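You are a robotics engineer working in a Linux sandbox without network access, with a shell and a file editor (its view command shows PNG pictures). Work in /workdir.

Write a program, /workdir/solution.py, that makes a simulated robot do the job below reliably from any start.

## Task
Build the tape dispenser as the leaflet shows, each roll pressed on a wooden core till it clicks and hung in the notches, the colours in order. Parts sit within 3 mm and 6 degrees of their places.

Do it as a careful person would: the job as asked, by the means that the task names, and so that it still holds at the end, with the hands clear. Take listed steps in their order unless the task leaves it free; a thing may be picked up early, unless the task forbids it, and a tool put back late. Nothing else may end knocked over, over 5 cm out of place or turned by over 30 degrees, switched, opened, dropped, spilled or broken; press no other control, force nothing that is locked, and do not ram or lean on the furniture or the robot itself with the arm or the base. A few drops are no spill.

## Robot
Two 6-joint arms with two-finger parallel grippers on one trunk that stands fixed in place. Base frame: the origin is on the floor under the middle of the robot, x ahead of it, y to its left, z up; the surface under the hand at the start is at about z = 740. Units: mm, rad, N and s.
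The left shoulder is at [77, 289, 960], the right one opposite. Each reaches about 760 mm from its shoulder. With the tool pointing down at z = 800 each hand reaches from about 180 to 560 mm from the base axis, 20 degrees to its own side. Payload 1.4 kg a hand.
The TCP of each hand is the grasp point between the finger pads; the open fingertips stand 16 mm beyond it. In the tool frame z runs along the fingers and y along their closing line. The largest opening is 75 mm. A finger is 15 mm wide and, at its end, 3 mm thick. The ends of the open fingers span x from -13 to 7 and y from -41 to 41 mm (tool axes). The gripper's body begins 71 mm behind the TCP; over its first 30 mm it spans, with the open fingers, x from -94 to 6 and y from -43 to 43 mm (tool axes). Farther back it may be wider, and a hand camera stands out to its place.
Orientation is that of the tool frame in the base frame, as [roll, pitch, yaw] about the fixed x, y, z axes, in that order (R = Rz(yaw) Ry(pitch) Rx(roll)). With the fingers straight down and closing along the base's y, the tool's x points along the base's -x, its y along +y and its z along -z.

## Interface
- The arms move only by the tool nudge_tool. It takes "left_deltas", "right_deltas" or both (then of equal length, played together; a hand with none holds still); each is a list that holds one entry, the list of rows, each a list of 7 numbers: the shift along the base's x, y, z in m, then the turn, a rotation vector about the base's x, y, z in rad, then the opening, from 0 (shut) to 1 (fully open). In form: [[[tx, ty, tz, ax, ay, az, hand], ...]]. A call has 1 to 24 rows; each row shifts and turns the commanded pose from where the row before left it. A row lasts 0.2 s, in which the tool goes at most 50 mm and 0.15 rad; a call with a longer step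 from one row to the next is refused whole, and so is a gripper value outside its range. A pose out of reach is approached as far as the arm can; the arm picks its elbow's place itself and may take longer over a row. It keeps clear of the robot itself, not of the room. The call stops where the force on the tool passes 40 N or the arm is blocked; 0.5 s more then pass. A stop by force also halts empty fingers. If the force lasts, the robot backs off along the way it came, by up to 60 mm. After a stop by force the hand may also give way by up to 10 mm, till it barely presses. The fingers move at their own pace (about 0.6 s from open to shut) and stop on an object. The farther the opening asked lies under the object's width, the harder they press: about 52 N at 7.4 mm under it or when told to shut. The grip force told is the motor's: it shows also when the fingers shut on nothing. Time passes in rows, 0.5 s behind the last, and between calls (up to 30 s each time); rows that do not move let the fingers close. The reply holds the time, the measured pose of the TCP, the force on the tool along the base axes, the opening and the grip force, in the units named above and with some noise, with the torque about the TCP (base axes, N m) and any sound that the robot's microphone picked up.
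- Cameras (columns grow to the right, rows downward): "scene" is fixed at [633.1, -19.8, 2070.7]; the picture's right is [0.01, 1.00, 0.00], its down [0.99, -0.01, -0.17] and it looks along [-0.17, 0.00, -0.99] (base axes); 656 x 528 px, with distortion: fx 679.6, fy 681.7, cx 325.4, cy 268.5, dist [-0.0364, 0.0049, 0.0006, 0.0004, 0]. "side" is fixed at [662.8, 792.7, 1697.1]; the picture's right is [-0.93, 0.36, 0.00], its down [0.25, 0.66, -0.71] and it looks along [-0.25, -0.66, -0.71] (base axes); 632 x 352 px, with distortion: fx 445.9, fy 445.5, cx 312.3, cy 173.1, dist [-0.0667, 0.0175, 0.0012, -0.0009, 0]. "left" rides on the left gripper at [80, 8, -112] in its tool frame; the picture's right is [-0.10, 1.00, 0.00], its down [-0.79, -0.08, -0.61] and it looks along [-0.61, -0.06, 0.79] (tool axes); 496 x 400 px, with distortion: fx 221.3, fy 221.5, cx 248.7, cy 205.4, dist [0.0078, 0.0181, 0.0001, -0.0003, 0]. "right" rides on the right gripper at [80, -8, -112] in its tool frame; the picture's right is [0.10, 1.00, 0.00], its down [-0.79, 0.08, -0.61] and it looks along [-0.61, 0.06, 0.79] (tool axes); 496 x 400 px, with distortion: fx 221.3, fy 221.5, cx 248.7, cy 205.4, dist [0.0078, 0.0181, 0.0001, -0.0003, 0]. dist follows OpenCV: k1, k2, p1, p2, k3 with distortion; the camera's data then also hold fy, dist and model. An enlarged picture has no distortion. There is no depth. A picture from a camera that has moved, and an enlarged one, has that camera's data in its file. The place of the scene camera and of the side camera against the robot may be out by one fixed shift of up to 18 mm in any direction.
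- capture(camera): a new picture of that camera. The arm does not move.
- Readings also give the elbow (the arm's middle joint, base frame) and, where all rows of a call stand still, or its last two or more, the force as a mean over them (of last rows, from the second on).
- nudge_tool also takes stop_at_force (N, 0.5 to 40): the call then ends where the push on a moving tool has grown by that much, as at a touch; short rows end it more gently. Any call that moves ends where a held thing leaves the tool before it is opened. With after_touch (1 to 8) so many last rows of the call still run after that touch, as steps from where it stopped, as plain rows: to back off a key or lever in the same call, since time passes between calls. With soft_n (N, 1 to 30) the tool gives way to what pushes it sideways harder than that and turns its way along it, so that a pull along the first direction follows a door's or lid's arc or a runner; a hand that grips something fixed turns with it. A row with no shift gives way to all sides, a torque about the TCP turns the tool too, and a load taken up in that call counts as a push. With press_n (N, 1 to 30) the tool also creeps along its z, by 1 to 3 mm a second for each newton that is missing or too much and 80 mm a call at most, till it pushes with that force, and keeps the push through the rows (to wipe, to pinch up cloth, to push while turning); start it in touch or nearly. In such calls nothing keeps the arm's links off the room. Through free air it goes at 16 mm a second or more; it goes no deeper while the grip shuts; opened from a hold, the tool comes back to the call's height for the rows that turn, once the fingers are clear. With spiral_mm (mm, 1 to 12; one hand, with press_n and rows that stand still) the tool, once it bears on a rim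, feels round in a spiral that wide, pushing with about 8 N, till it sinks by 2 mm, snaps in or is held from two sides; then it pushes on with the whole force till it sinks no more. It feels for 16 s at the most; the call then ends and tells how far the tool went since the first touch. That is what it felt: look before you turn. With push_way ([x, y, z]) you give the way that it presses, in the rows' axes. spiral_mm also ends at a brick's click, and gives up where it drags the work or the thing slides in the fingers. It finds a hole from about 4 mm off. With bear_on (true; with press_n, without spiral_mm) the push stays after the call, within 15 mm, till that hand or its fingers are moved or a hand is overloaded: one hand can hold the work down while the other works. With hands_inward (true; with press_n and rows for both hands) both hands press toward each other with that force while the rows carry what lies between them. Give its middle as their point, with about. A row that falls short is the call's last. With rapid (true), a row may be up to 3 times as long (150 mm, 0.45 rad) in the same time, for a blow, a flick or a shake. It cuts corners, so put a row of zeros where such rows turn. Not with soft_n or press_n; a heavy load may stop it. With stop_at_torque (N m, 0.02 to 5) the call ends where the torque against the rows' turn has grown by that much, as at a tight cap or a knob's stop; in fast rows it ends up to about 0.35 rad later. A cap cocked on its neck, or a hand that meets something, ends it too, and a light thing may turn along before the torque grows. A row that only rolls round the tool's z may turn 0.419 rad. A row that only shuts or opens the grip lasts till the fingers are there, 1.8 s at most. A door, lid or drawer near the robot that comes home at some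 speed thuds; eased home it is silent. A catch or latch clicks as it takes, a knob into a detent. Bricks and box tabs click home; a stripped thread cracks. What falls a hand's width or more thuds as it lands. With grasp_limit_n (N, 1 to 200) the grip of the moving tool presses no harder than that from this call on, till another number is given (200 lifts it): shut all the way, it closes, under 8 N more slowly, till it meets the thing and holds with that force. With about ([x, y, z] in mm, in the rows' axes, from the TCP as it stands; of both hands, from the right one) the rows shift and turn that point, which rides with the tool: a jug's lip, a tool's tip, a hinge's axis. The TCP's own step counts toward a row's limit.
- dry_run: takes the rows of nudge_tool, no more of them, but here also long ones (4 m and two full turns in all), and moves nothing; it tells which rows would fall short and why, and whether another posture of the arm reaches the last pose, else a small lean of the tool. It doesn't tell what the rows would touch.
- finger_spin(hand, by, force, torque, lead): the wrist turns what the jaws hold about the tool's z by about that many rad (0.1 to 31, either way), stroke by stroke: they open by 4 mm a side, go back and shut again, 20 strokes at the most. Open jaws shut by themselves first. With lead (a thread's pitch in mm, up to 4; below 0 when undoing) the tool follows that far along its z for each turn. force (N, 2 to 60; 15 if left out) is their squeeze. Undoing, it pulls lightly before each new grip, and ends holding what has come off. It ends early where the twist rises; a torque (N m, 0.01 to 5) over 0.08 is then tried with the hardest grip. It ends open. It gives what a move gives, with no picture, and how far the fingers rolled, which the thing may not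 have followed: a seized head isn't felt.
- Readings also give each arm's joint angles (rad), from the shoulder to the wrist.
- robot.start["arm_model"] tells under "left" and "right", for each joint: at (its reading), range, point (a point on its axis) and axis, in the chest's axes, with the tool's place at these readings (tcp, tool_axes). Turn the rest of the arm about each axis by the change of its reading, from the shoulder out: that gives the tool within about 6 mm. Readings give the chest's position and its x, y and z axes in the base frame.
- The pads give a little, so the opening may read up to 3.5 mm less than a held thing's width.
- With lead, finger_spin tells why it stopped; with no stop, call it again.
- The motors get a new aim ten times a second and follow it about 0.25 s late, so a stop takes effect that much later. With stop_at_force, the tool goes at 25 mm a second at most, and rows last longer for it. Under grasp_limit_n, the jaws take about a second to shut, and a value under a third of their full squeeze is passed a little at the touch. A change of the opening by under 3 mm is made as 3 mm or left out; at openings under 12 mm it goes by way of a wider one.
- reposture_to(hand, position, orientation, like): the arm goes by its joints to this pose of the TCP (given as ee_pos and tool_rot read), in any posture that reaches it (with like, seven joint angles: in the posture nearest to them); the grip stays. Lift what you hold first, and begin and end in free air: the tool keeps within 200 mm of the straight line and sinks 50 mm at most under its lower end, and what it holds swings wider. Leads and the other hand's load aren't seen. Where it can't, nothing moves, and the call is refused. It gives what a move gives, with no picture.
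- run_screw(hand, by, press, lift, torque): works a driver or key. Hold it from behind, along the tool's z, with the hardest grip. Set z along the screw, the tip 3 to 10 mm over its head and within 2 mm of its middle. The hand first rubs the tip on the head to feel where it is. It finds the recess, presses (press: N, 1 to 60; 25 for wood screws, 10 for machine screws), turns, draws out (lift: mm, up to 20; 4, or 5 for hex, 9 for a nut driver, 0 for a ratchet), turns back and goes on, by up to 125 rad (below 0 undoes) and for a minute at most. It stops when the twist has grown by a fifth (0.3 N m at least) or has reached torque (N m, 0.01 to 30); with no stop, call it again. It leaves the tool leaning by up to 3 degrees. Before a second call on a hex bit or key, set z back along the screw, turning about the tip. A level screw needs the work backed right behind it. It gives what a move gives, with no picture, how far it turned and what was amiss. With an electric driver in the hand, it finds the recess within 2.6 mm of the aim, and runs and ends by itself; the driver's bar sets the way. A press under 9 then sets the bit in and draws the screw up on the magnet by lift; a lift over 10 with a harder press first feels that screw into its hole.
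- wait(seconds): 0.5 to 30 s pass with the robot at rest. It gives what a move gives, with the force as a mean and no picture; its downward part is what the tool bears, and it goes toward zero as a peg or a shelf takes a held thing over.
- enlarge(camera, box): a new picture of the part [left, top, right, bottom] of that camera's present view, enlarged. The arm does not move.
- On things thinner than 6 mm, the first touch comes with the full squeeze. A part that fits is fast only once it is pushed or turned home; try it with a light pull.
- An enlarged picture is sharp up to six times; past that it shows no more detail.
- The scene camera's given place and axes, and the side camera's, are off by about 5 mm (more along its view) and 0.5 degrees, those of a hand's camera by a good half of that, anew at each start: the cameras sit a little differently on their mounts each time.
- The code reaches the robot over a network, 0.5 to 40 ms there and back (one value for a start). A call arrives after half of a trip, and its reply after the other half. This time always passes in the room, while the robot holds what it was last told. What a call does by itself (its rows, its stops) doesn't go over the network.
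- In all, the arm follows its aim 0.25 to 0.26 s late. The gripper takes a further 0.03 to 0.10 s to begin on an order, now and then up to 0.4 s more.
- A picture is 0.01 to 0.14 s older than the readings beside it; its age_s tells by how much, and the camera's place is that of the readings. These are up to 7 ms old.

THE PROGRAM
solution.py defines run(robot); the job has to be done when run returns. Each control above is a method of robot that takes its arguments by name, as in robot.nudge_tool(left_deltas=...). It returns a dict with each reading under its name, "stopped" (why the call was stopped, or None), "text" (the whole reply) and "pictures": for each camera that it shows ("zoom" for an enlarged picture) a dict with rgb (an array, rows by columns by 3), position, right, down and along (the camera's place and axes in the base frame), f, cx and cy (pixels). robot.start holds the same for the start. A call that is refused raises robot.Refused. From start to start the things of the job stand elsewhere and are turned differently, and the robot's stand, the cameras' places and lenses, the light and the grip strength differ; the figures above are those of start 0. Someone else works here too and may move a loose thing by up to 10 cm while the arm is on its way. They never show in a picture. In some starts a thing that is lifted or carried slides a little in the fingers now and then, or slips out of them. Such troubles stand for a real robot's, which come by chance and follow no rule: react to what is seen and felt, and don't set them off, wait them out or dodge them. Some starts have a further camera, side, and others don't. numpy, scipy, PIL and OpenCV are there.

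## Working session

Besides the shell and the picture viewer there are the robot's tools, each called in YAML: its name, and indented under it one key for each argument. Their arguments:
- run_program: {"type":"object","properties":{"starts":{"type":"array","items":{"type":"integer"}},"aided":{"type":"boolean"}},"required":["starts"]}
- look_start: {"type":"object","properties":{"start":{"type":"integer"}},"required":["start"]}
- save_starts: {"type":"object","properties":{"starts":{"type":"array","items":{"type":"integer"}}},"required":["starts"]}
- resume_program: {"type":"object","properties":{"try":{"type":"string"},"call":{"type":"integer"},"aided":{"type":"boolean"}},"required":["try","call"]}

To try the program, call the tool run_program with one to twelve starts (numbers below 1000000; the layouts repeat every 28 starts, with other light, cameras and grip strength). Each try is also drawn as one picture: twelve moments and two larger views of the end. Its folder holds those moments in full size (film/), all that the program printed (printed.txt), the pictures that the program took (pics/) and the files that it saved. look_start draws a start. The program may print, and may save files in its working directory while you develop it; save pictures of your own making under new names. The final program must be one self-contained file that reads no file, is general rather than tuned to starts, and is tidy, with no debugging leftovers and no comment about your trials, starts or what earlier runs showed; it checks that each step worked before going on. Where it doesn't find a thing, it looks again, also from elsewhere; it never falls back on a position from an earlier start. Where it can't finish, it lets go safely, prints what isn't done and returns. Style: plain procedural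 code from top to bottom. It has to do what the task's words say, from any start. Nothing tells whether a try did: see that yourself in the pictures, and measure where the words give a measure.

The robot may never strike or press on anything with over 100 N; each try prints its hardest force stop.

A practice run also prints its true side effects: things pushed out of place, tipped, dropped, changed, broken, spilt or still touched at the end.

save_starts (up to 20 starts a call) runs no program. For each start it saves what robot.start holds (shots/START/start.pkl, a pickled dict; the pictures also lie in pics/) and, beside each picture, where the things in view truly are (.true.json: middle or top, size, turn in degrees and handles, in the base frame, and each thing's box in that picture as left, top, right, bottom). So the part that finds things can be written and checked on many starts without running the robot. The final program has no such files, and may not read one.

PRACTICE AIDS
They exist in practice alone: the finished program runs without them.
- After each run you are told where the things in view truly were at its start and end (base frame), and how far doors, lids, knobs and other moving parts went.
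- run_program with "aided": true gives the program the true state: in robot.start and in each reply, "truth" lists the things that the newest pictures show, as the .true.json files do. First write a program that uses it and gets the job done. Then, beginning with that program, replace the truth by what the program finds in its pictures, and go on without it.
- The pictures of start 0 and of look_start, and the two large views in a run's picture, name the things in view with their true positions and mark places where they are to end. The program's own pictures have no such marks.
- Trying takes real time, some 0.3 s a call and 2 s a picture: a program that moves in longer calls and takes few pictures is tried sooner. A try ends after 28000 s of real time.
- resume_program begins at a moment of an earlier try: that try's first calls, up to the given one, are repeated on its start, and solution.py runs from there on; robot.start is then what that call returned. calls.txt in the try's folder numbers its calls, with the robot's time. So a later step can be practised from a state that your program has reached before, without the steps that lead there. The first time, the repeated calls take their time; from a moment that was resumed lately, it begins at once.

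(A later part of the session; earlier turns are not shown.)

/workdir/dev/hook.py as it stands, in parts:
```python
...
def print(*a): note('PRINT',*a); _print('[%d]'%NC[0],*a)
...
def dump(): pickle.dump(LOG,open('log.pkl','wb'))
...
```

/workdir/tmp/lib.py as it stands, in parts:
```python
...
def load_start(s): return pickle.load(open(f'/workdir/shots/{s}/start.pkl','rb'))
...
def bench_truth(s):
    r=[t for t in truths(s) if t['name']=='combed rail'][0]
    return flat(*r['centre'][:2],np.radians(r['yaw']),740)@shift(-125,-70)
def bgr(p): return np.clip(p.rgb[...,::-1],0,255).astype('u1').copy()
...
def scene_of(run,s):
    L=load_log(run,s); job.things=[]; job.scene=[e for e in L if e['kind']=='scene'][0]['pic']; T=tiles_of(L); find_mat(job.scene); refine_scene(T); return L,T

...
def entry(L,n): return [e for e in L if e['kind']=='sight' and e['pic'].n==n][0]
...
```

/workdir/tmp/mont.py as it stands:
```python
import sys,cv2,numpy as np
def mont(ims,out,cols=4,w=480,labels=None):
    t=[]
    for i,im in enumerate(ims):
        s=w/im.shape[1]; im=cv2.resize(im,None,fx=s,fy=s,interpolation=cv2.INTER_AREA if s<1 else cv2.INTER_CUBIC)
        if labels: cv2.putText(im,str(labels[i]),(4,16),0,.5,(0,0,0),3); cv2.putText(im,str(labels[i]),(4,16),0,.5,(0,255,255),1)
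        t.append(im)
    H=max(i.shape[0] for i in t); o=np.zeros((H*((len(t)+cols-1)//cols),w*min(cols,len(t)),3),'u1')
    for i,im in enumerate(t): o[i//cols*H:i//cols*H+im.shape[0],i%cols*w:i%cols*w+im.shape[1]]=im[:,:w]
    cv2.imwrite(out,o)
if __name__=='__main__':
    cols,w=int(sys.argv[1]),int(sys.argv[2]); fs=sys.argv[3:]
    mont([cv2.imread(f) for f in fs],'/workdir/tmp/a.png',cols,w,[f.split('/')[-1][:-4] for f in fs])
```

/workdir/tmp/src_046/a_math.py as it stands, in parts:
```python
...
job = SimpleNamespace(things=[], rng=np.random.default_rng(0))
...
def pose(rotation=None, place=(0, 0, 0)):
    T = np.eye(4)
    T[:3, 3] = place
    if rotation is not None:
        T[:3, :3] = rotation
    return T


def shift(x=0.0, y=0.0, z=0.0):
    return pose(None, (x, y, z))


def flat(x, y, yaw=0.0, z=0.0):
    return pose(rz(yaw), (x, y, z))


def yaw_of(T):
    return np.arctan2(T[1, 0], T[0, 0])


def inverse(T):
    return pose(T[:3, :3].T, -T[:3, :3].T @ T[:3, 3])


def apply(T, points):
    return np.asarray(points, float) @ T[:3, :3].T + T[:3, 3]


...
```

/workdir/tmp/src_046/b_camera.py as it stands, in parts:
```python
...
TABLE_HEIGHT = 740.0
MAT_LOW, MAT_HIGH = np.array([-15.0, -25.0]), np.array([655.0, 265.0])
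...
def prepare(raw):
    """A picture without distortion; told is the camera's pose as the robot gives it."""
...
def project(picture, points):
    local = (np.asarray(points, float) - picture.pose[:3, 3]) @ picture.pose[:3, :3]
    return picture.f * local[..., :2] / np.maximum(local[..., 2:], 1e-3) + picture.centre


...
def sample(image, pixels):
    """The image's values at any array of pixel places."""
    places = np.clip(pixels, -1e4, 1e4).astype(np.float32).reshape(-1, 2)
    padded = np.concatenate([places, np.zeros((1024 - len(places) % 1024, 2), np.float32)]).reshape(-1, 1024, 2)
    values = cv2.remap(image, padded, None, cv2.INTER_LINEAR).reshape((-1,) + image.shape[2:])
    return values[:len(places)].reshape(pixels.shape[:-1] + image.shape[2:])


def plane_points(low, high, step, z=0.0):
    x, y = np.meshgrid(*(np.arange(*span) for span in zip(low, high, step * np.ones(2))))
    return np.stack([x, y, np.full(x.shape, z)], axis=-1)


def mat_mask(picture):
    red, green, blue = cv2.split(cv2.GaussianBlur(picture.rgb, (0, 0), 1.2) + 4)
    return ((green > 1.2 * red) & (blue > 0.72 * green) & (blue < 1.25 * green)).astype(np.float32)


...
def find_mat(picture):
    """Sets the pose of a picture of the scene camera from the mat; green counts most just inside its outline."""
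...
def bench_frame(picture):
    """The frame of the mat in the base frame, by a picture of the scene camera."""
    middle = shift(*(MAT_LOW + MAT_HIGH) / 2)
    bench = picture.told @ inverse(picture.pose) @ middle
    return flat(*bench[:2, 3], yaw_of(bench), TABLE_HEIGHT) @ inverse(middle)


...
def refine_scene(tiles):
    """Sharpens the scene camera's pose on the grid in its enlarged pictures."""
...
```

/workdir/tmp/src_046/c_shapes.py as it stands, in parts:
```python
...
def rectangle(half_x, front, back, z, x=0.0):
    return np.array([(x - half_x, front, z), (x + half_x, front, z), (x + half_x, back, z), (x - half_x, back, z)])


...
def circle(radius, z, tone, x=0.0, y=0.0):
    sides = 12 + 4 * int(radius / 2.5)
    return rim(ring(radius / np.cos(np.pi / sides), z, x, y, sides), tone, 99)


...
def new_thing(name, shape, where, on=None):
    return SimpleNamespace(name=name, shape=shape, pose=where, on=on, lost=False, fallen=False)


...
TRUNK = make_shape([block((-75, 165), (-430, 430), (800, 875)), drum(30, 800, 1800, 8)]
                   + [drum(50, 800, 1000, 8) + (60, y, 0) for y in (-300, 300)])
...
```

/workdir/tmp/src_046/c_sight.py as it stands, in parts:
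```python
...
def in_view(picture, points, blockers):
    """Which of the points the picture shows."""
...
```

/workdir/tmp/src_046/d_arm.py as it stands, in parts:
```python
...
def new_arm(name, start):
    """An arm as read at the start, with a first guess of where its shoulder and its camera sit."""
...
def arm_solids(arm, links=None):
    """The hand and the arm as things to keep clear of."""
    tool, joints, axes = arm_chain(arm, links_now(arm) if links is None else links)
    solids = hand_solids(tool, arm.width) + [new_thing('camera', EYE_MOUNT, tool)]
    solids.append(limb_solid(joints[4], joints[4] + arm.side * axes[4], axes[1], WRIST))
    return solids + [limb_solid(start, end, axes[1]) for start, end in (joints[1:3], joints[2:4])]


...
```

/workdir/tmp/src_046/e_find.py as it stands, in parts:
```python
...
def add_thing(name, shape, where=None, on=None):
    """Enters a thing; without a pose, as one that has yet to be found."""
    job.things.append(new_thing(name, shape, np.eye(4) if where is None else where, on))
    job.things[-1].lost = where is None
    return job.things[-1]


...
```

View /workdir/tmp/a.png

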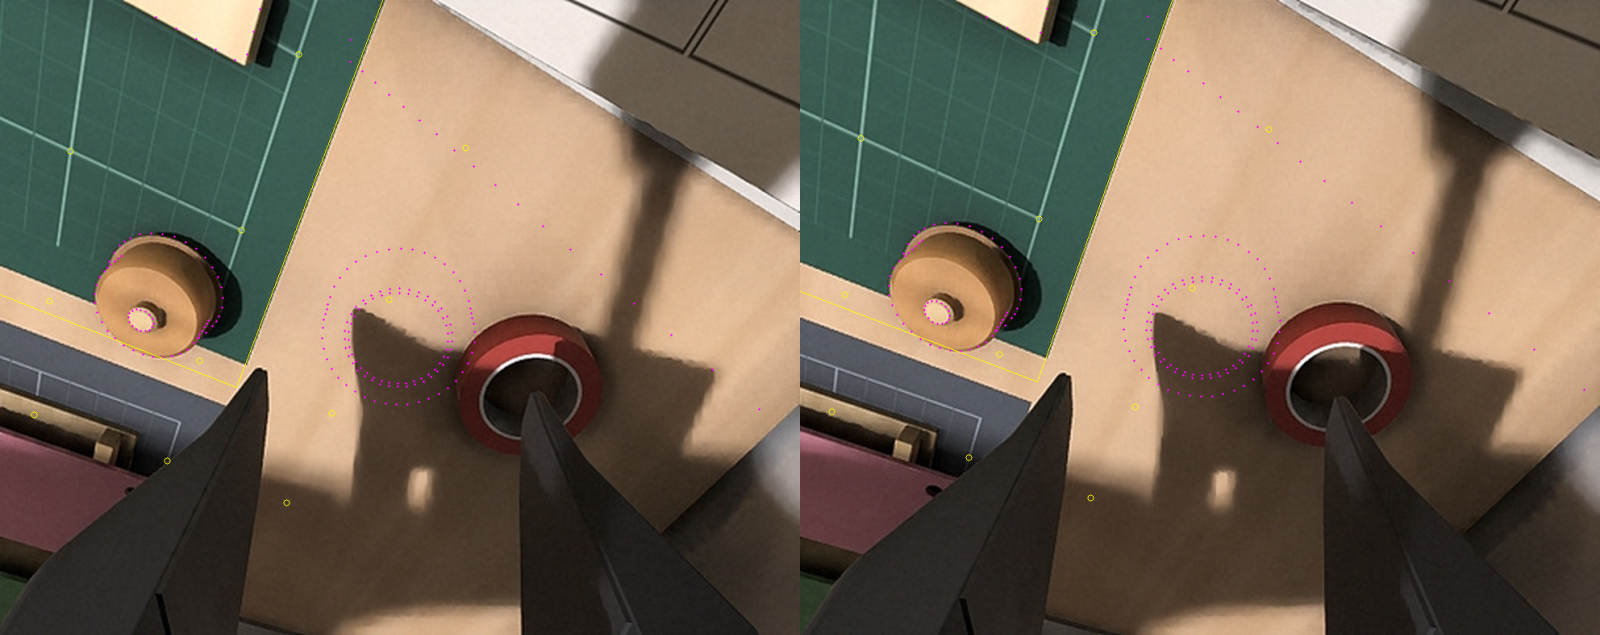

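```bash
cd /workdir && head -60 runs/047_start1035/debug.txt | cut -c1-150; cat > tmp/q.py <<'E'
exec(open('/workdir/tmp/lib.py').read())
L,T=scene_of('047',1035)
B=bench_truth(1035)
print('true bench',B[:3,3],np.degrees(yaw_of(B)))
b=bench_frame(job.scene); print('scene bench',b[:3,3],np.degrees(yaw_of(b)))
e=entry(L,218)
for n,s,p in e['things']: print(n,p[:3,3].round(1), apply(B,p[:3,3]).round())
ims=[]
def grid(p,k=2):
    im=cv2.resize(bgr(p),None,fx=k,fy=k)
    for x in range(0,651,50):
        for y in range(0,251,50):
            q=project(p,np.array([x,y,0.]))
            cv2.circle(im,tuple(np.rint((q+.5)*k-.5).astype(int)),3,(0,255,255),1)
    c=np.array([(-15,-25,0.),(655,-25,0),(655,265,0),(-15,265,0),(-15,-25,0)])
    for a,b in zip(c,c[1:]):
        for t in np.linspace(a,b,100):
            q=project(p,t)
            if abs(q).max()<3000: cv2.circle(im,tuple(np.rint((q+.5)*k-.5).astype(int)),1,(255,0,255),-1)
    return im
ims=[grid(job.scene)]+[grid(t) for t in T[:2]]
S=[e for e in L if e['kind']=='sight']
ims+=[grid(e['pic']) for e in (S[0],S[1],S[3],S[8],S[9],S[11])]
mont(ims,'tmp/a.png',3,560)
E
python tmp/q.py
```

```text
find_everything   (call 0, t 0, real 0)
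    sight 15 left n=1719 jump [18.2 5.2 -0.0 | 4.9 1.6 -0.3] tcp [195.8  88.5 153.9] w 75.0
    sight 17 left n=1003 jump [-3.9 3.9 0.8 | 0.3 0.3 0.1] tcp [290.7  24.5 138.1] w 75.0
    sight 20 left n=1141 jump [-1.4 -1.8 -4.4 | -0.1 0.6 0.1] tcp [500.  145.1 139.6] w 75.0
    sight 23 left n=963 jump [-1.0 -3.3 -0.2 | 0.1 0.1 -0.1] tcp [ 47.3  40.  155.7] w 75.0
    sight 26 left n=1112 jump [0.0 -0.6 -0.1 | -0.2 0.1 0.0] tcp [273.6  34.  179.7] w 75.0
    sight 28 left n=1177 jump [-0.3 1.0 -1.0 | 0.2 0.1 0.1] tcp [493.2  -8.6 166.5] w 75.0
    sight 31 left n=1195 jump [-0.4 0.1 0.3 | 0.1 -0.0 -0.0] tcp [154.1  88.5 169. ] w 75.0
    sight 33 left n=1291 jump [-0.4 -0.1 -0.1 | -0.1 0.1 0.1] tcp [347.6 -10.1 157.9] w 75.0
    sight 39 right n=923 jump [23.2 8.2 7.0 | 0.7 -4.8 -2.4] tcp [561.   54.9 183.6] w 75.0
    sight 41 right n=1558 jump [-1.3 4.7 0.0 | -2.7 0.2 0.8] tcp [515.7  93.  138.5] w 75.0
    sight 44 right n=740 jump [1.1 -1.1 -0.3 | -0.2 0.2 -0.1] tcp [563.  212.2 158.7] w 75.0
    sight 47 right n=2078 jump [0.9 -4.1 0.1 | -0.1 -0.3 0.1] tcp [351.2 111.9 173.2] w 75.0
    sight 49 right n=894 jump [0.4 -1.0 -0.8 | -0.1 -0.0 -0.0] tcp [364.2 222.5 126.5] w 75.0
    sight 52 right n=578 jump [0.1 0.0 -0.7 | -0.1 0.0 -0.0] tcp [650.9  93.7 170.2] w 75.0
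    sight 54 right n=1516 jump [-0.3 0.0 -0.4 | -0.0 0.1 -0.0] tcp [513.9  84.6 123.1] w 75.0
    sight 56 right n=991 jump [-0.7 -0.2 0.2 | -0.0 0.2 0.0] tcp [558.5 212.5 151.5] w 75.0
search   (call 56, t 141, real 120)
search   (call 56, t 141, real 270)
registered [50.45 14.13]
 -> None
fit_part cheek  (call 56, t 141, real 492)
place_base   (call 56, t 141, real 492)
  pick cheek left  (call 56, t 141, real 493)
    sight 62 left n=1169 jump [0.7 -0.2 0.5 | 0.1 -0.1 0.0] tcp [183.1 130.2  96.8] w 23.8
      fit cheek 0.67/290 [-1.1 -0.3 -0.0 | -0.0 0.1 -0.6] +- [0.4 0.3 0.2] ERR [-0.81 -0.29 -0.01] tilt 0/0.1
    sight 64 left n=1066 jump [-0.1 -0.2 -0.2 | -0.0 0.0 -0.0] tcp [181.1 129.1  78.3] w 23.8
      fit cheek 0.68/296 [-0.2 -0.0 0.0 | -0.0 0.2 -0.3] +- [0.4 0.3 0.2] ERR [-0.91 -0.29 -0.01] tilt 0/0.4
    sight 70 left n=859 jump [-0.2 0.4 0.4 | 0.1 0.0 0.0] tcp [181.  130.8  93.7] w 9.2
      fit cheek 0.62/243 [0.5 0.0 0.3 | 0.0 0.0 -0.0] +- [0.3 0.1 0.7] ERR [ 0.42 -0.15  0.99] tilt 1/0.4
      fit cheek 0.62/243 [0.5 0.0 0.3 | 0.0 -0.0 -0.0] +- [0.4 0.1 0.8] ERR [ 0.44 -0.15  0.98] tilt 1/0.4
      hold [1.0 0.0 0.6 | 0.0 0.1 -0.0] ERR [ 0.42 -0.15  0.99] tilt 1/0.4 
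   -> tilt 9 w 9.2 in-hand [1.0 0.0 0.6 | 0.0 0.1 -0.0]
  line_up left False  (call 70, t 198, real 522)
    sight 72 left n=815 jump [0.2 -0.3 0.0 | -0.0 -0.0 0.0] tcp [392.2 133.6  99.2] w 9.2
      fit cheek 0.62/267 [0.1 0.1 0.5 | 0.0 -0.4 0.0] +- [0.4 0.1 0.7] ERR [0.44 0.55 0.93] tilt 1/0.3
      fit cheek 0.62/266 [1.7 0.1 -0.1 | 0.0 3.4 0.0] +- [0.5 0.1 1. ] ERR [3.03 0.58 0.1 ] tilt 1/3.5
      hold [1.0 -0.0 0.6 | 0.0 0.1 0.0] ERR [0.47 0.44 0.45] tilt 1/0.2 
      fit base 0.87/778 [0.0 0.1 -0.1 | -0.0 -0.0 0.0] +- [0.1 0.1 0.1] ERR [-0.02  0.28 -0.22] tilt 0/0.0
    sight 74 left n=821 jump [-0.2 -0.4 -0.1 | -0.0 0.1 0.0] tcp [391.  134.9  68.7] w 9.2
      fit cheek 0.58/267 [-0.1 0.1 0.3 | 0.0 -0.0 0.0] +- [0.4 0.1 0.7] ERR [ 0.24 -0.24  1.33] tilt 1/0.2
      fit cheek 0.54/268 [0.5 0.1 4.8 | 0.0 0.1 0.0] +- [0.4 0.1 1. ] ERR [ 0.84 -0.26  5.81] tilt 1/0.0
      hold [1.0 -0.0 0.6 | 0.0 0.1 0.0] ERR [ 0.33 -0.32  1.01] tilt 1/0.2 
      fit base 0.86/741 [-0.0 0.0 -0.1 | -0.0 -0.0 -0.0] +- [0.1 0.1 0.1] ERR [-0.05  0.29 -0.3 ] tilt 0/0.0
    sight 78 left n=751 jump [-0.6 0.9 0.1 | 0.1 -0.0 0.1] tcp [390.7 136.3  59.2] w 9.2
      fit cheek 0.58/267 [0.5 0.1 -0.4 | 0.0 0.5 0.0] +- [0.4 0.1 0.8] ERR [0.36 0.04 0.24] tilt 1/0.5
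      fit cheek 0.58/266 [0.8 0.1 -1.0 | 0.0 0.8 0.0] +- [0.4 0.1 0.8] ERR [ 0.79  0.04 -0.39] tilt 1/0.8
      hold [1.0 0.0 0.6 | 0.0 0.1 0.0] ERR [-0.22 -0.05  0.63] tilt 1/0.1 
      fit base 0.85/731 [0.0 0.0 -0.0 | 0.0 -0.0 -0.0] +- [0.1 0.1 0.1] ERR [-0.05  0.31 -0.35] tilt 0/0.0
    sight 83 left n=653 jump [0.6 -0.9 -0.2 | -0.1 -0.0 -0.1] tcp [391.4 134.3  59.8] w 9.2
      fit cheek 0.62/266 [0.7 0.2 -0.5 | 0.0 0.6 0.0] +- [0.4 0.1 0.7] ERR [0.61 0.38 0.42] tilt 1/0.4
      fit cheek 0.59/268 [1.7 0.2 -0.1 | 0.0 -1.8 0.0] +- [0.4 0.1 0.7] ERR [1.08 0.35 0.97] tilt 1/2.0
      hold [1.0 -0.0 0.6 | 0.0 0.1 0.0] ERR [-0.22  0.17  0.98] tilt 1/0.3 
      fit base 0.85/721 [-0.1 0.1 -0.0 | -0.0 -0.0 0.0] +- [0.1 0.1 0.1] ERR [-0.11  0.37 -0.4 ] tilt 0/0.1
   -> [0.4 -0.8 11.4 | 0.2 -0.1 -0.1]
  bear_down left 3.0  (call 83, t 214, real 541)
   -> [0.2 -0.3 -0.0 | -0.1 0.2 -0.1] F [-1.  0.  6.]
  let_go left base  (call 84, t 217, real 544)
  confirm left cheek  (call 86, t 220, real 546)
    sight 87 left n=953 jump [-0.4 0.2 0.5 | 0.0 0.0 0.1] tcp [389.6 135.2  97.3] w 20.2
true bench [185. 505. 740.] -90.0
scene bench [238.67 491.03 740.  ] -90.12624142053274
trunk [ 514.2 -211.  -740. ] [-26.  -9.   0.]
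next bench [655. 265.   0.] [ 450. -150.  740.]
wall [655. 265.   0.] [ 450. -150.  740.]
leaflet [335.1 260.5   1. ] [446. 170. 741.]
jig [494.6 180.2  -0. ] [365.  10. 740.]
base [334.2 127.9  -0.5] [313. 171. 739.]
rack [110.  130.    0.2] [315. 395. 740.]
holder [124.4  20.3   0.1] [205. 381. 740.]
red roll [605.2 306.    0. ] [ 491. -100.  740.]
yellow roll [252.9   8.9   0. ] [194. 252. 740.]
green roll [516.9  76.    0. ] [261. -12. 740.]
blue roll [350.3  -8.5   0. ] [177. 155. 740.]
core [626.2 234.6  -0.1] [ 420. -121.  740.]
core [532.7 144.1   7. ] [329. -28. 747.]
core [612.6 138.7   0.2] [ 324. -108.  740.]
core [448.    1.4   0.1] [186.  57. 740.]
cheek [276.  121.    7.4] [306. 229. 747.]
cheek [304.7 124.    7.5] [309. 200. 747.]
cheek [333.7 127.2   7.5] [312. 171. 747.]
cheek [362.5 130.2   7.5] [315. 143. 748.]
cheek [391.1 133.4   7.5] [318. 114. 748.]
rail [338.   94.3  34.5] [279. 167. 774.]
```

View /workdir/tmp/a.png

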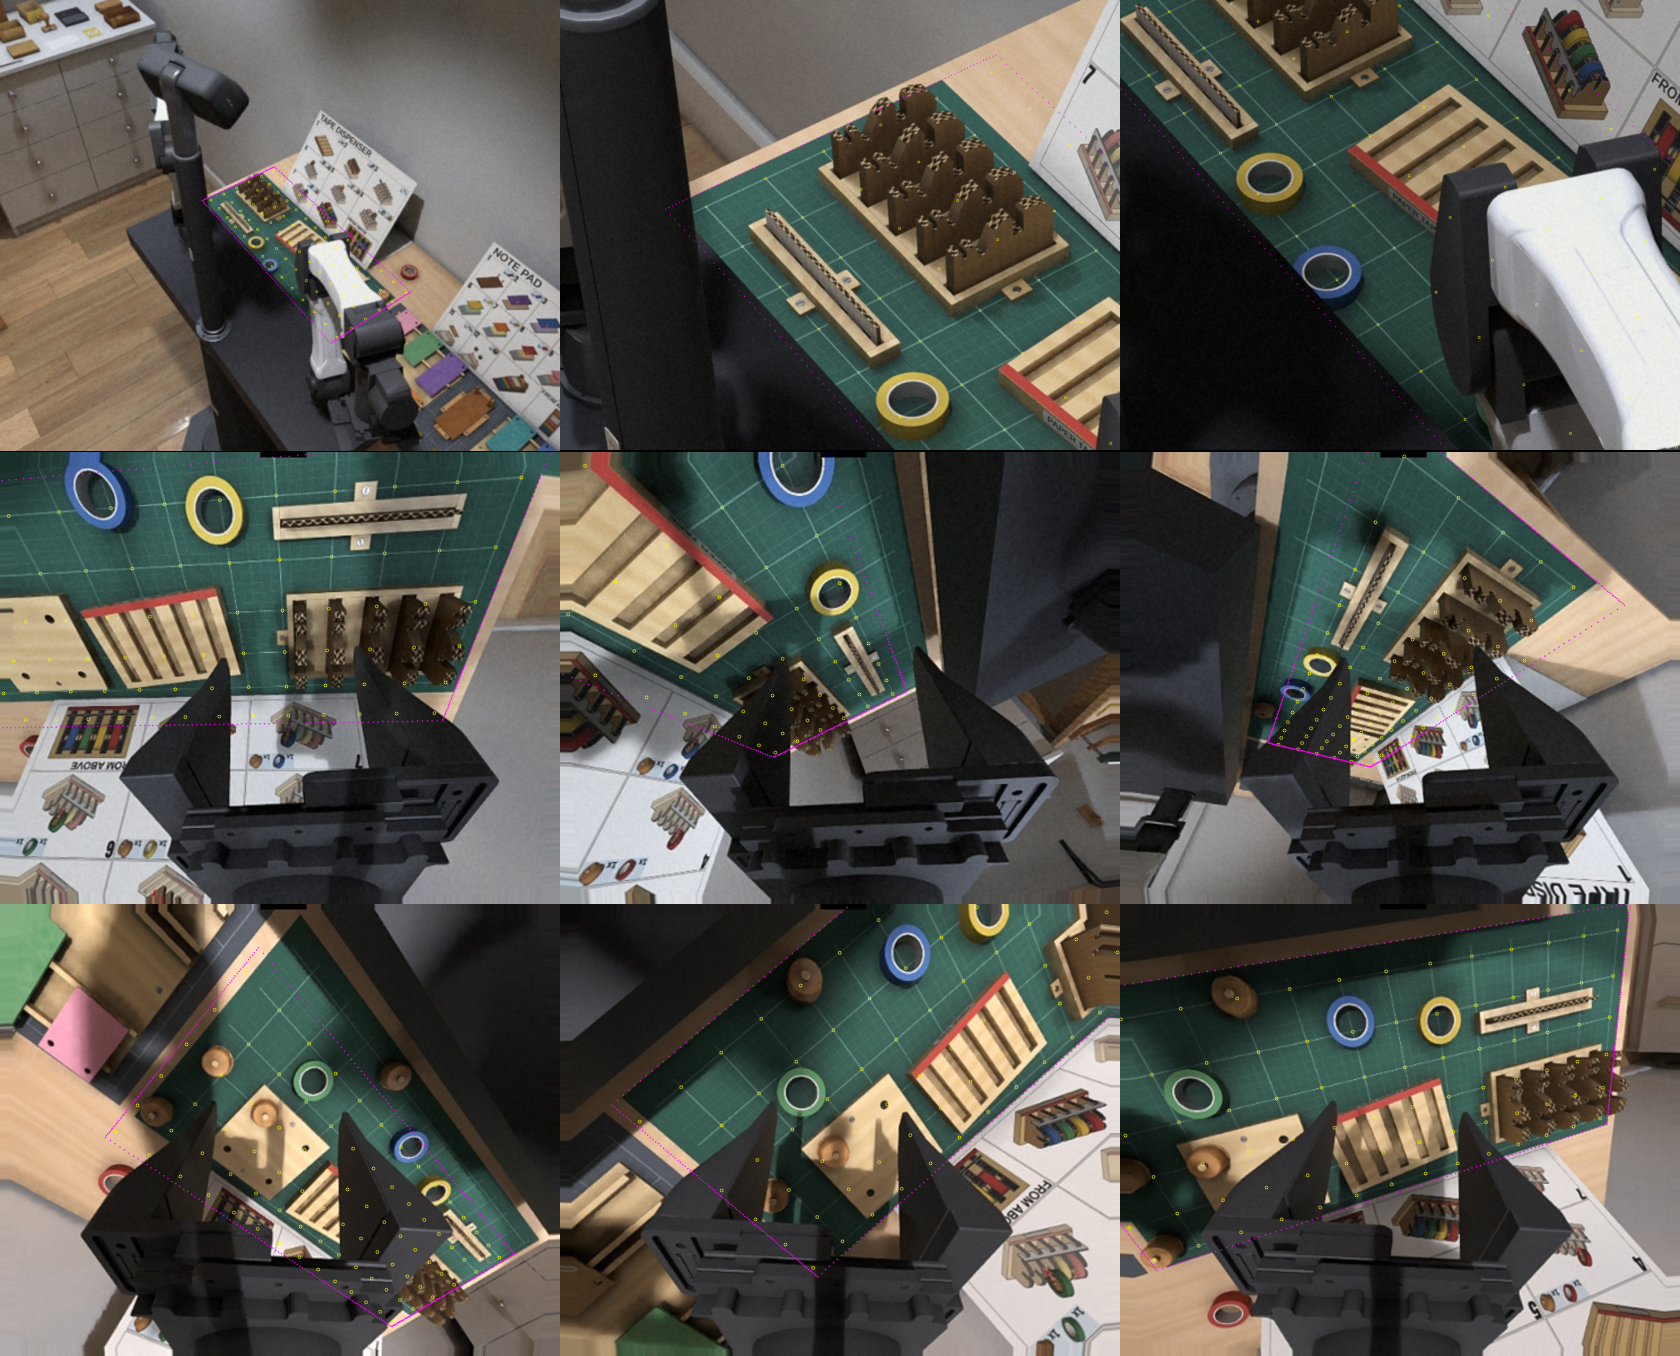

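```bash
cd /workdir; cat tmp/reg3.py; ls tmp/cache2 | wc -l; ls tmp/cache2 | head -5; ls runs | wc -l; ls runs | sed 's/_start.*//' | sort | uniq -c | tr '\n' ' '; nproc; free -g; df -h /workdir | tail -1; cat src/a_math.py | sed -n 1,151p
```

```text
exec(open('/workdir/tmp/lib.py').read())
STARTS=sorted(int(f.split('/')[-1][:-4]) for f in glob.glob('/workdir/tmp/cache2/*.pkl'))
def cached(s):
    c=pickle.load(open(f'/workdir/tmp/cache2/{s}.pkl','rb')); L=c['log']
    for e in L:
        p=e['pic']; p.rgb=cv2.imdecode(p.rgb,1)[...,::-1].astype('f4'); p.chroma=None; p.hand=hand_solids(p.pose@inverse(e['eye']),e['width']) if 'eye' in e else []
    S=[e for e in L if e['kind']=='sight']; sc=[e['pic'] for e in L if e['kind']=='scene']
    n0=S[0]['pic'].n; job.scene=sc[0]; T=[p for p in sc[1:] if p.n<n0]
    job.things=[]; find_mat(job.scene); job.rough=job.scene.pose; refine_scene(T)
    B=c['bench']; job.arms=[]
    for name,side in(('left',1.),('right',-1.)):
        m=[e['motors'] for e in c['sends'] if e['arm']==name and e['n']<job.scene.n]
        if m:
            a=SimpleNamespace(name=name,side=side,width=75,shoulder=inverse(bench_frame(job.scene))@shift(60,300*side,960),m=m[-1]); job.arms.append(a)
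    solids=[q for a in job.arms for q in arm_solids(a,a.m)]
    for p in T+[job.scene]: p.hand=solids
    job.trunk=new_thing('trunk',TRUNK,inverse(bench_frame(job.scene))); job.things=[job.trunk]
    t=c['true']; true=None if t is None else inverse(B)@flat(*t['centre'][:2],np.radians(t['yaw']),740)@shift(0,-96.5)
    return T,[e['pic'] for e in S if e['pic'].support],true,{n:p for n,_,p in c['things']}
82
1008.pkl
112.pkl
113.pkl
114.pkl
115.pkl
218
      1 003       1 004       1 005       1 006       2 007       1 008       1 009       1 010       1 011       1 012       1 013       1 014      12 015       2 016       1 017       2 018       4 019       2 020       4 021       1 022       4 023       1 024       2 025       1 026      12 027      12 028      12 029      12 030       8 031       6 032       6 033       6 034      12 035       5 036      12 037       1 038      12 042      12 043      12 044      12 045      12 046       5 047 2
               total        used        free      shared  buff/cache   available
Mem:               3           0           3           0           0           3
Swap:              0           0           0
/dev/vda        252G   17G   66G  20% /
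"""Builds the tape dispenser of the leaflet with two soft arms.

All places are kept in the frame of the grid on the cutting mat (x along the bench, y away from the robot, z up,
mm), which every camera can see. The arms are calibrated against that grid, and each grasp and each fit is
steered by pictures from the hand's own camera.
"""
import itertools
from types import SimpleNamespace

import cv2
import numpy as np
from scipy.ndimage import gaussian_filter1d, maximum_filter1d
from scipy.spatial import ConvexHull
from scipy.spatial.transform import Rotation

job = SimpleNamespace(things=[], rng=np.random.default_rng(0))


class Trouble(Exception):
    """A step that cannot go on as planned."""


# ---------------------------------------------------------------- poses

def turn(vector):
    return cv2.Rodrigues(np.asarray(vector, float))[0]


def rx(angle):
    return turn([angle, 0, 0])


def ry(angle):
    return turn([0, angle, 0])


def rz(angle):
    return turn([0, 0, angle])


def pose(rotation=None, place=(0, 0, 0)):
    T = np.eye(4)
    T[:3, 3] = place
    if rotation is not None:
        T[:3, :3] = rotation
    return T


def shift(x=0.0, y=0.0, z=0.0):
    return pose(None, (x, y, z))


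def flat(x, y, yaw=0.0, z=0.0):
    return pose(rz(yaw), (x, y, z))


def yaw_of(T):
    return np.arctan2(T[1, 0], T[0, 0])


def inverse(T):
    return pose(T[:3, :3].T, -T[:3, :3].T @ T[:3, 3])


def apply(T, points):
    return np.asarray(points, float) @ T[:3, :3].T + T[:3, 3]


def twist(T, x):
    """T shifted by x[:3] and turned about its own origin by x[3:], both in the outer axes."""
    return pose(turn(x[3:]) @ T[:3, :3], T[:3, 3] + x[:3])


def gap(T, origin):
    """The twist that leads from origin to T."""
    return np.r_[T[:3, 3] - origin[:3, 3], Rotation.from_matrix(T[:3, :3] @ origin[:3, :3].T).as_rotvec()]


def lever(away):
    """What a small twist at one point comes to at a point that far from it."""
    J = np.eye(6)
    J[:3, 3:] = np.cross(np.eye(3), away).T
    return J


def between(first, last, step, step_angle=0.1):
    """Poses along the straight way from first (left out) to last."""
    x = gap(last, first)
    count = int(max(np.linalg.norm(x[:3]) / step, np.linalg.norm(x[3:]) / step_angle)) + 1
    return [twist(first, x * k / count) for k in range(1, count + 1)]


def pointing(yaw, tilt=0.0):
    """Tool axes with the fingers down, then leant forward by tilt; the camera is on the side away from yaw."""
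    return rz(yaw) @ ry(-tilt) @ np.diag([-1.0, 1.0, -1.0])


# ---------------------------------------------------------------- kinematics

JOINT_LOW = np.array([-2.58, -1.53, 0.04, -1.535, 0.04, -2.059])
JOINT_HIGH = np.array([3.01, 2.05, 3.05, 1.535, 3.10, 2.059])
UPPER_ARM, FOREARM, FOREARM_BEND = 264.0, np.hypot(60.0, 245.0), np.arctan2(60.0, 245.0)
STRAIGHT = FOREARM_BEND + 0.12


def chain(side, q):
    """The tool's pose in the base frame, with a point on each joint's axis and these axes."""
    R0 = rz(-side * q[0])
    R1, R2, R3 = (R0 @ ry(angle) for angle in np.cumsum(q[1:4]))
    R4 = R3 @ rx(-side * q[4])
    R5 = R4 @ ry(q[5])
    points = np.cumsum([(60, 300 * side, 960), 20 * R0[:, 0], UPPER_ARM * R1[:, 2], R2 @ (-60, 0, 245),
                        74 * R3[:, 2], (0, 0, 0)], axis=0)
    axes = np.array([(0, 0, -side), R0[:, 1], R0[:, 1], R0[:, 1], -side * R3[:, 0], R4[:, 1]])
    return pose(R5 @ rx(side * np.pi / 2), points[5] + R5 @ (44, -166.3 * side, 0)), points, axes


def jacobian(points, axes, at):
    return np.vstack([np.cross(axes, at - points).T, axes.T])


def joints_for(side, T):
    """The joint angles for a tool pose in the base frame, or None where the arm is too short."""
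    wrist = T[:3, 3] - T[:3, :3] @ (44, 0, 166.3) - (60, 300 * side, 960)
    azimuth = np.arctan2(wrist[1], wrist[0])
    R = rz(-azimuth) @ T[:3, :3]
    swing, pitch = np.arccos(np.clip(-side * R[1, 2], -1, 1)), np.arctan2(R[0, 2], R[2, 2]) % (2 * np.pi)
    out, up = np.hypot(wrist[0], wrist[1]) - 20 - 74 * np.sin(pitch), wrist[2] - 74 * np.cos(pitch)
    cosine = (out ** 2 + up ** 2 - UPPER_ARM ** 2 - FOREARM ** 2) / (2 * UPPER_ARM * FOREARM)
    if abs(cosine) > 1:
        return None
    bend = np.arccos(cosine)
    shoulder = np.arctan2(out, up) - np.arctan2(FOREARM * np.sin(bend), UPPER_ARM + FOREARM * cosine)
    elbow = bend + FOREARM_BEND
    roll = (ry(pitch) @ rx(-side * swing)).T @ R @ rx(-side * np.pi / 2)
    return np.array([-side * azimuth, shoulder, elbow, pitch - shoulder - elbow, swing,
                     np.arctan2(roll[0, 2], roll[0, 0])])


def gravity_load(side, q):
    """The torque of the arm's own weight on each joint, N m."""
    tool, points, axes = chain(side, q)
    masses = ((1, 1.47, points[1:3].mean(0)), (2, 0.98, points[2:4].mean(0)), (3, 0.8, points[4]),
              (5, 0.7, apply(tool, (-44, 0, -110))))
    load = np.zeros(6)
    for last, mass, centre in masses:
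        moment = (centre - points[:last + 1]) * mass * 9.81e-3
        load[:last + 1] += axes[:last + 1, 1] * moment[:, 0] - axes[:last + 1, 0] * moment[:, 1]
    return load
```

```bash
cd /workdir && cat > tmp/ds.py <<'E'
exec(open('/workdir/tmp/lib.py').read())
import os,re
def index():
    D={}
    for d in sorted(glob.glob('/workdir/runs/0*_start*')):
        r,s=re.match(r'.*/(\d+)_start(\d+)',d).groups()
        if int(r)>=29: D[int(s)]=d
    return D
DS=index()
def raw(f):
    j=json.load(open(f[:-4]+'.json')); j['rgb']=cv2.imread(f)[...,::-1]; return j
def files(s):
    F=sorted(glob.glob(DS[s]+'/pics/*.png')); kind=lambda f:f[:-4].split('_')[-1]
    first={kind(f):f for f in F if '/000_' in f}; F=[f for f in F if '/000_' not in f]
    assert kind(F[0])=='scene'; out=dict(first=first,scene=F[0],tiles=[],left=[],right=[]); stage=0
    for f in F[1:]:
        k=kind(f)
        if stage==0 and k=='zoom': out['tiles'].append(f)
        elif stage<=1 and k=='left': stage=1; out['left'].append(f)
        elif stage in(1,2) and k=='right': stage=2; out['right'].append(f)
        else: break
    return out
def setup(s):
    "arms parked, nothing known"
    F=files(s); st=dict(load_start(s%28)); st['pictures']=dict(st['pictures']); st['pictures']['scene']=raw(F['first']['scene'])
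    job.things=[]; job.trunk,job.mat=add_thing('trunk',TRUNK,shift(z=-TABLE_HEIGHT)),new_thing('mat',None,np.eye(4))
    job.arms=[new_arm(n,st) for n in('left','right')]
    for a in job.arms: a.motors=a.rest.copy()
    job.scene=prepare(raw(F['scene'])); return F
def scene_err(s):
    b=bench_frame(job.scene); B=bench_truth(s); m=(320,120,0)
    return np.r_[(apply(inverse(B)@b,m)-m)[:2],np.degrees(yaw_of(inverse(B)@b))]
def load_tiles(F):
    T=[prepare(raw(f)) for f in F['tiles']]
    for t in T: t.pose=job.scene.pose@inverse(job.scene.told)@t.told
    return T
E
cat > tmp/q.py <<'E'
exec(open('/workdir/tmp/ds.py').read())
print(len(DS)); R={}
t0=time.time()
for s in DS:
    try: F=setup(s)
    except Exception as e: print(s,'skip',repr(e)); continue
    find_mat(job.scene); e0=scene_err(s); refine_scene(load_tiles(F)); e=scene_err(s); R[s]=(e0,e,len(F['left']),len(F['right']))
    if np.abs(e[:2]).max()>24 or np.abs(e0-e)[:2].max()>15: print(s,s%28,e0,e,flush=True)
pickle.dump(R,open('tmp/ds_old.pkl','wb'))
E_=np.array([r[1] for r in R.values()]); print(len(R),E_.std(0),np.percentile(np.linalg.norm(E_[:,:2],axis=1),[50,90,97,100]),time.time()-t0)
E
timeout 560 python tmp/q.py
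```

```text
128
172 4 [18.28  8.08 -0.  ] [ 2.7   4.1  -0.38]
174 6 [-17.   5.   0.] [ 4.42  4.87 -0.  ]
180 12 [-19.  -5.   0.] [ 1.11 -3.81  0.18]
202 6 [ -9. -15.   0.] [ 11.27 -11.7    0.14]
235 11 [16.86 20.07  1.5 ] [1.79 3.45 0.32]
237 13 [-25. -11.   0.] [-2.69 -8.94 -0.09]
292 12 [-11.  -1.   0.] [ 4.03 -6.74 -0.23]
432 12 [-27.  -5.   0.] [-4.   -3.78  0.2 ]
1020 12 [ -9.31 -16.82   1.5 ] [  6.63 -15.6    0.44]
492 16 [-7. 11.  0.] [ 8.9  12.05 -0.39]
516 12 [-7. 15.  0.] [11.97  5.78 -0.62]
1035 27 [ 9. 59.  0.] [14.24 52.96 -0.13]
128 [7.07 9.05 0.29] [ 9.08 16.3  19.22 54.84] 427.96426939964294
```

```bash
cd /workdir && cat > tmp/new_mat.py <<'E'
LAMBDA=0.4
def mat_votes(picture, spots):
    """What a picture tells of spots on the table: 1 for green, below 0 for any other colour, 0 if dark or hidden."""
    pixels = project(picture, spots)
    green, lit = sample(mat_mask(picture), pixels), sample(picture.rgb, pixels).mean(-1) > 60
    shown = in_view(picture, spots.reshape(-1, 3), []).reshape(green.shape)
    return (shown * (green - LAMBDA * lit * (1 - green))).astype(np.float32)

def find_mat(picture):
    picture.pose = shift(z=-TABLE_HEIGHT) @ picture.told
    picture.hand = [job.trunk] + [solid for arm in job.arms for solid in arm_solids(arm)]
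    step, best = 4, (-np.inf, None)
    points = plane_points((-800, -800), (800, 800), step)
    votes = mat_votes(picture, points + (400, 0, 0))
    size = ((MAT_HIGH - MAT_LOW) / step).round().astype(int)
    for yaw in np.radians(np.arange(-180, 0, 1.5)):
        view = sample(votes, (apply(flat(800, 800, yaw), points)[..., :2]) / step)
        inside, green, around = (cv2.boxFilter(image, -1, tuple(size + more), normalize=False)
                                 for image, more in ((view, 0), (view.clip(0), 0), (view.clip(0), 16)))
        _, score, _, (column, row) = cv2.minMaxLoc(inside - (around - green))
        if score > best[0]:
            best = score, flat(400, 0, yaw) @ shift(*(points[row, column, :2] - (MAT_LOW + MAT_HIGH) / 2))
    picture.pose = inverse(best[1]) @ picture.pose
    return best[0]/size.prod()
E
cat > tmp/q.py <<'E'
exec(open('/workdir/tmp/ds.py').read()); exec(open('/workdir/tmp/new_mat.py').read())
old=pickle.load(open('tmp/ds_old.pkl','rb')); R={}; t0=time.time()
k=int(sys.argv[1])
for s in list(DS)[k::2]:
    F=setup(s); sc=find_mat(job.scene); e0=scene_err(s); t=old[s][1]-(0,50*(s==1035),0); R[s]=(sc,e0-t)
    if np.abs(e0-t)[:2].max()>9 or sc<.25 or s in(1035,1008): print(s,s%28,'%.2f'%sc,e0-t,flush=True)
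E_=np.array([r[1] for r in R.values()]); print(len(R),E_.mean(0),E_.std(0),time.time()-t0)
E
export OMP_NUM_THREADS=1; (timeout 560 python tmp/q.py 0 > tmp/o0 2>&1 & timeout 560 python tmp/q.py 1 > tmp/o1 2>&1; wait); cat tmp/o0 tmp/o1
```

```text
171 3 0.37 [10.4   6.03  0.33]
174 6 0.42 [-21.42   0.13   0.  ]
194 26 0.38 [9.93 7.37 0.46]
198 2 0.37 [ 9.35  8.45 -0.02]
202 6 0.45 [-20.27  -3.3   -0.14]
231 7 0.42 [-10.16   8.13   1.45]
255 3 0.37 [9.12 8.73 0.32]
235 11 0.34 [15.07 16.62  1.18]
240 16 0.42 [-10.94  -0.69   0.66]
265 13 0.46 [-11.3   -1.67  -0.62]
286 6 0.41 [-14.19   1.1    0.53]
302 22 0.33 [10.17  8.49  0.21]
1007 27 0.32 [11.95 14.25  0.39]
432 12 0.44 [-23.    -1.22  -0.2 ]
1014 6 0.45 [-9.21  0.96 -0.43]
1020 12 0.40 [-15.94  -1.22   1.06]
1022 14 0.32 [-9.56  7.51  0.06]
492 16 0.41 [-15.9   -1.05   0.39]
494 18 0.43 [11.08  8.55 -0.61]
496 20 0.39 [ 6.39 13.98 -0.04]
498 22 0.42 [10.43  7.73 -0.21]
504 0 0.29 [ 9.01  9.23 -0.21]
511 7 0.26 [-12.36  10.22  -0.29]
1028 20 0.36 [10.95  5.91  0.26]
1032 24 0.42 [ 8.86 10.11  0.34]
64 [1.   4.38 0.08] [9.2  4.39 0.58] 130.77728867530823
172 4 0.44 [11.59  3.97  0.38]
180 12 0.43 [-20.11  -1.19  -0.18]
199 3 0.33 [-22.68  -2.69   0.34]
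230 6 0.43 [-10.37   1.5   -0.33]
228 4 0.37 [13.31 14.8   0.4 ]
234 10 0.46 [-11.31  -1.43  -0.29]
237 13 0.47 [-22.31  -2.06   0.09]
260 8 0.25 [69.47 -3.37  2.94]
262 10 0.43 [-14.04  -0.08  -0.12]
264 12 0.49 [-13.61  -1.96  -0.09]
280 0 0.32 [11.5   8.5   0.33]
291 11 0.35 [-11.91   9.94   0.23]
306 26 0.35 [12.66  9.58  0.14]
1000 20 0.37 [12.22  7.68 -0.07]
1004 24 0.44 [11.89  6.42  0.1 ]
1008 0 0.29 [-3.85  5.31 -0.47]
409 17 0.41 [8.88 9.07 0.39]
422 2 0.35 [ 9.84 13.72 -0.28]
456 8 0.31 [-13.66   0.03   0.08]
1015 7 0.25 [-10.13   5.41  -0.08]
1021 13 0.45 [-13.48   0.83  -0.09]
495 19 0.37 [ 7.59  9.43 -0.25]
500 24 0.37 [9.9  8.25 0.29]
516 12 0.43 [-18.97   9.22   0.62]
1029 21 0.43 [11.73  2.31  0.25]
1033 25 0.46 [ 4.93 10.71 -0.08]
1035 27 0.11 [-5.24  8.04  0.13]
64 [1.77 4.2  0.08] [12.49  4.29  0.52] 133.1408998966217
```

```bash
cd /workdir && cat > tmp/q.py <<'E'
exec(open('/workdir/tmp/ds.py').read()); exec(open('/workdir/tmp/new_mat.py').read())
old=pickle.load(open('tmp/ds_old.pkl','rb')); ims=[]; lab=[]
for s in (260,1035,174,199,235,1008):
    F=setup(s); find_mat(job.scene); t=old[s][1]-(0,50*(s==1035),0); m=shift(320,120)
    B=bench_truth(s)@m@flat(*t[:2],np.radians(t[2]))@inverse(m)
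    job.scene.pose=shift(z=-740)@job.scene.told
    P=apply(shift(z=-740)@B,plane_points((-115,-125),(755,365),2))
    v=mat_votes(job.scene,P); rgb=sample(job.scene.rgb,project(job.scene,P))
    for im in (np.clip(rgb[...,::-1],0,255).astype('u1'),np.dstack([128+0*v,128+127*v,128-127*v]).clip(0,255).astype('u1')):
        im=np.ascontiguousarray(im); cv2.rectangle(im,(50,50),(385,195),(0,255,255),1); ims.append(im[::-1].copy()); lab.append(s)
mont(ims,'tmp/a.png',4,435,lab)
E
python tmp/q.py
```

```text
(no output)
```

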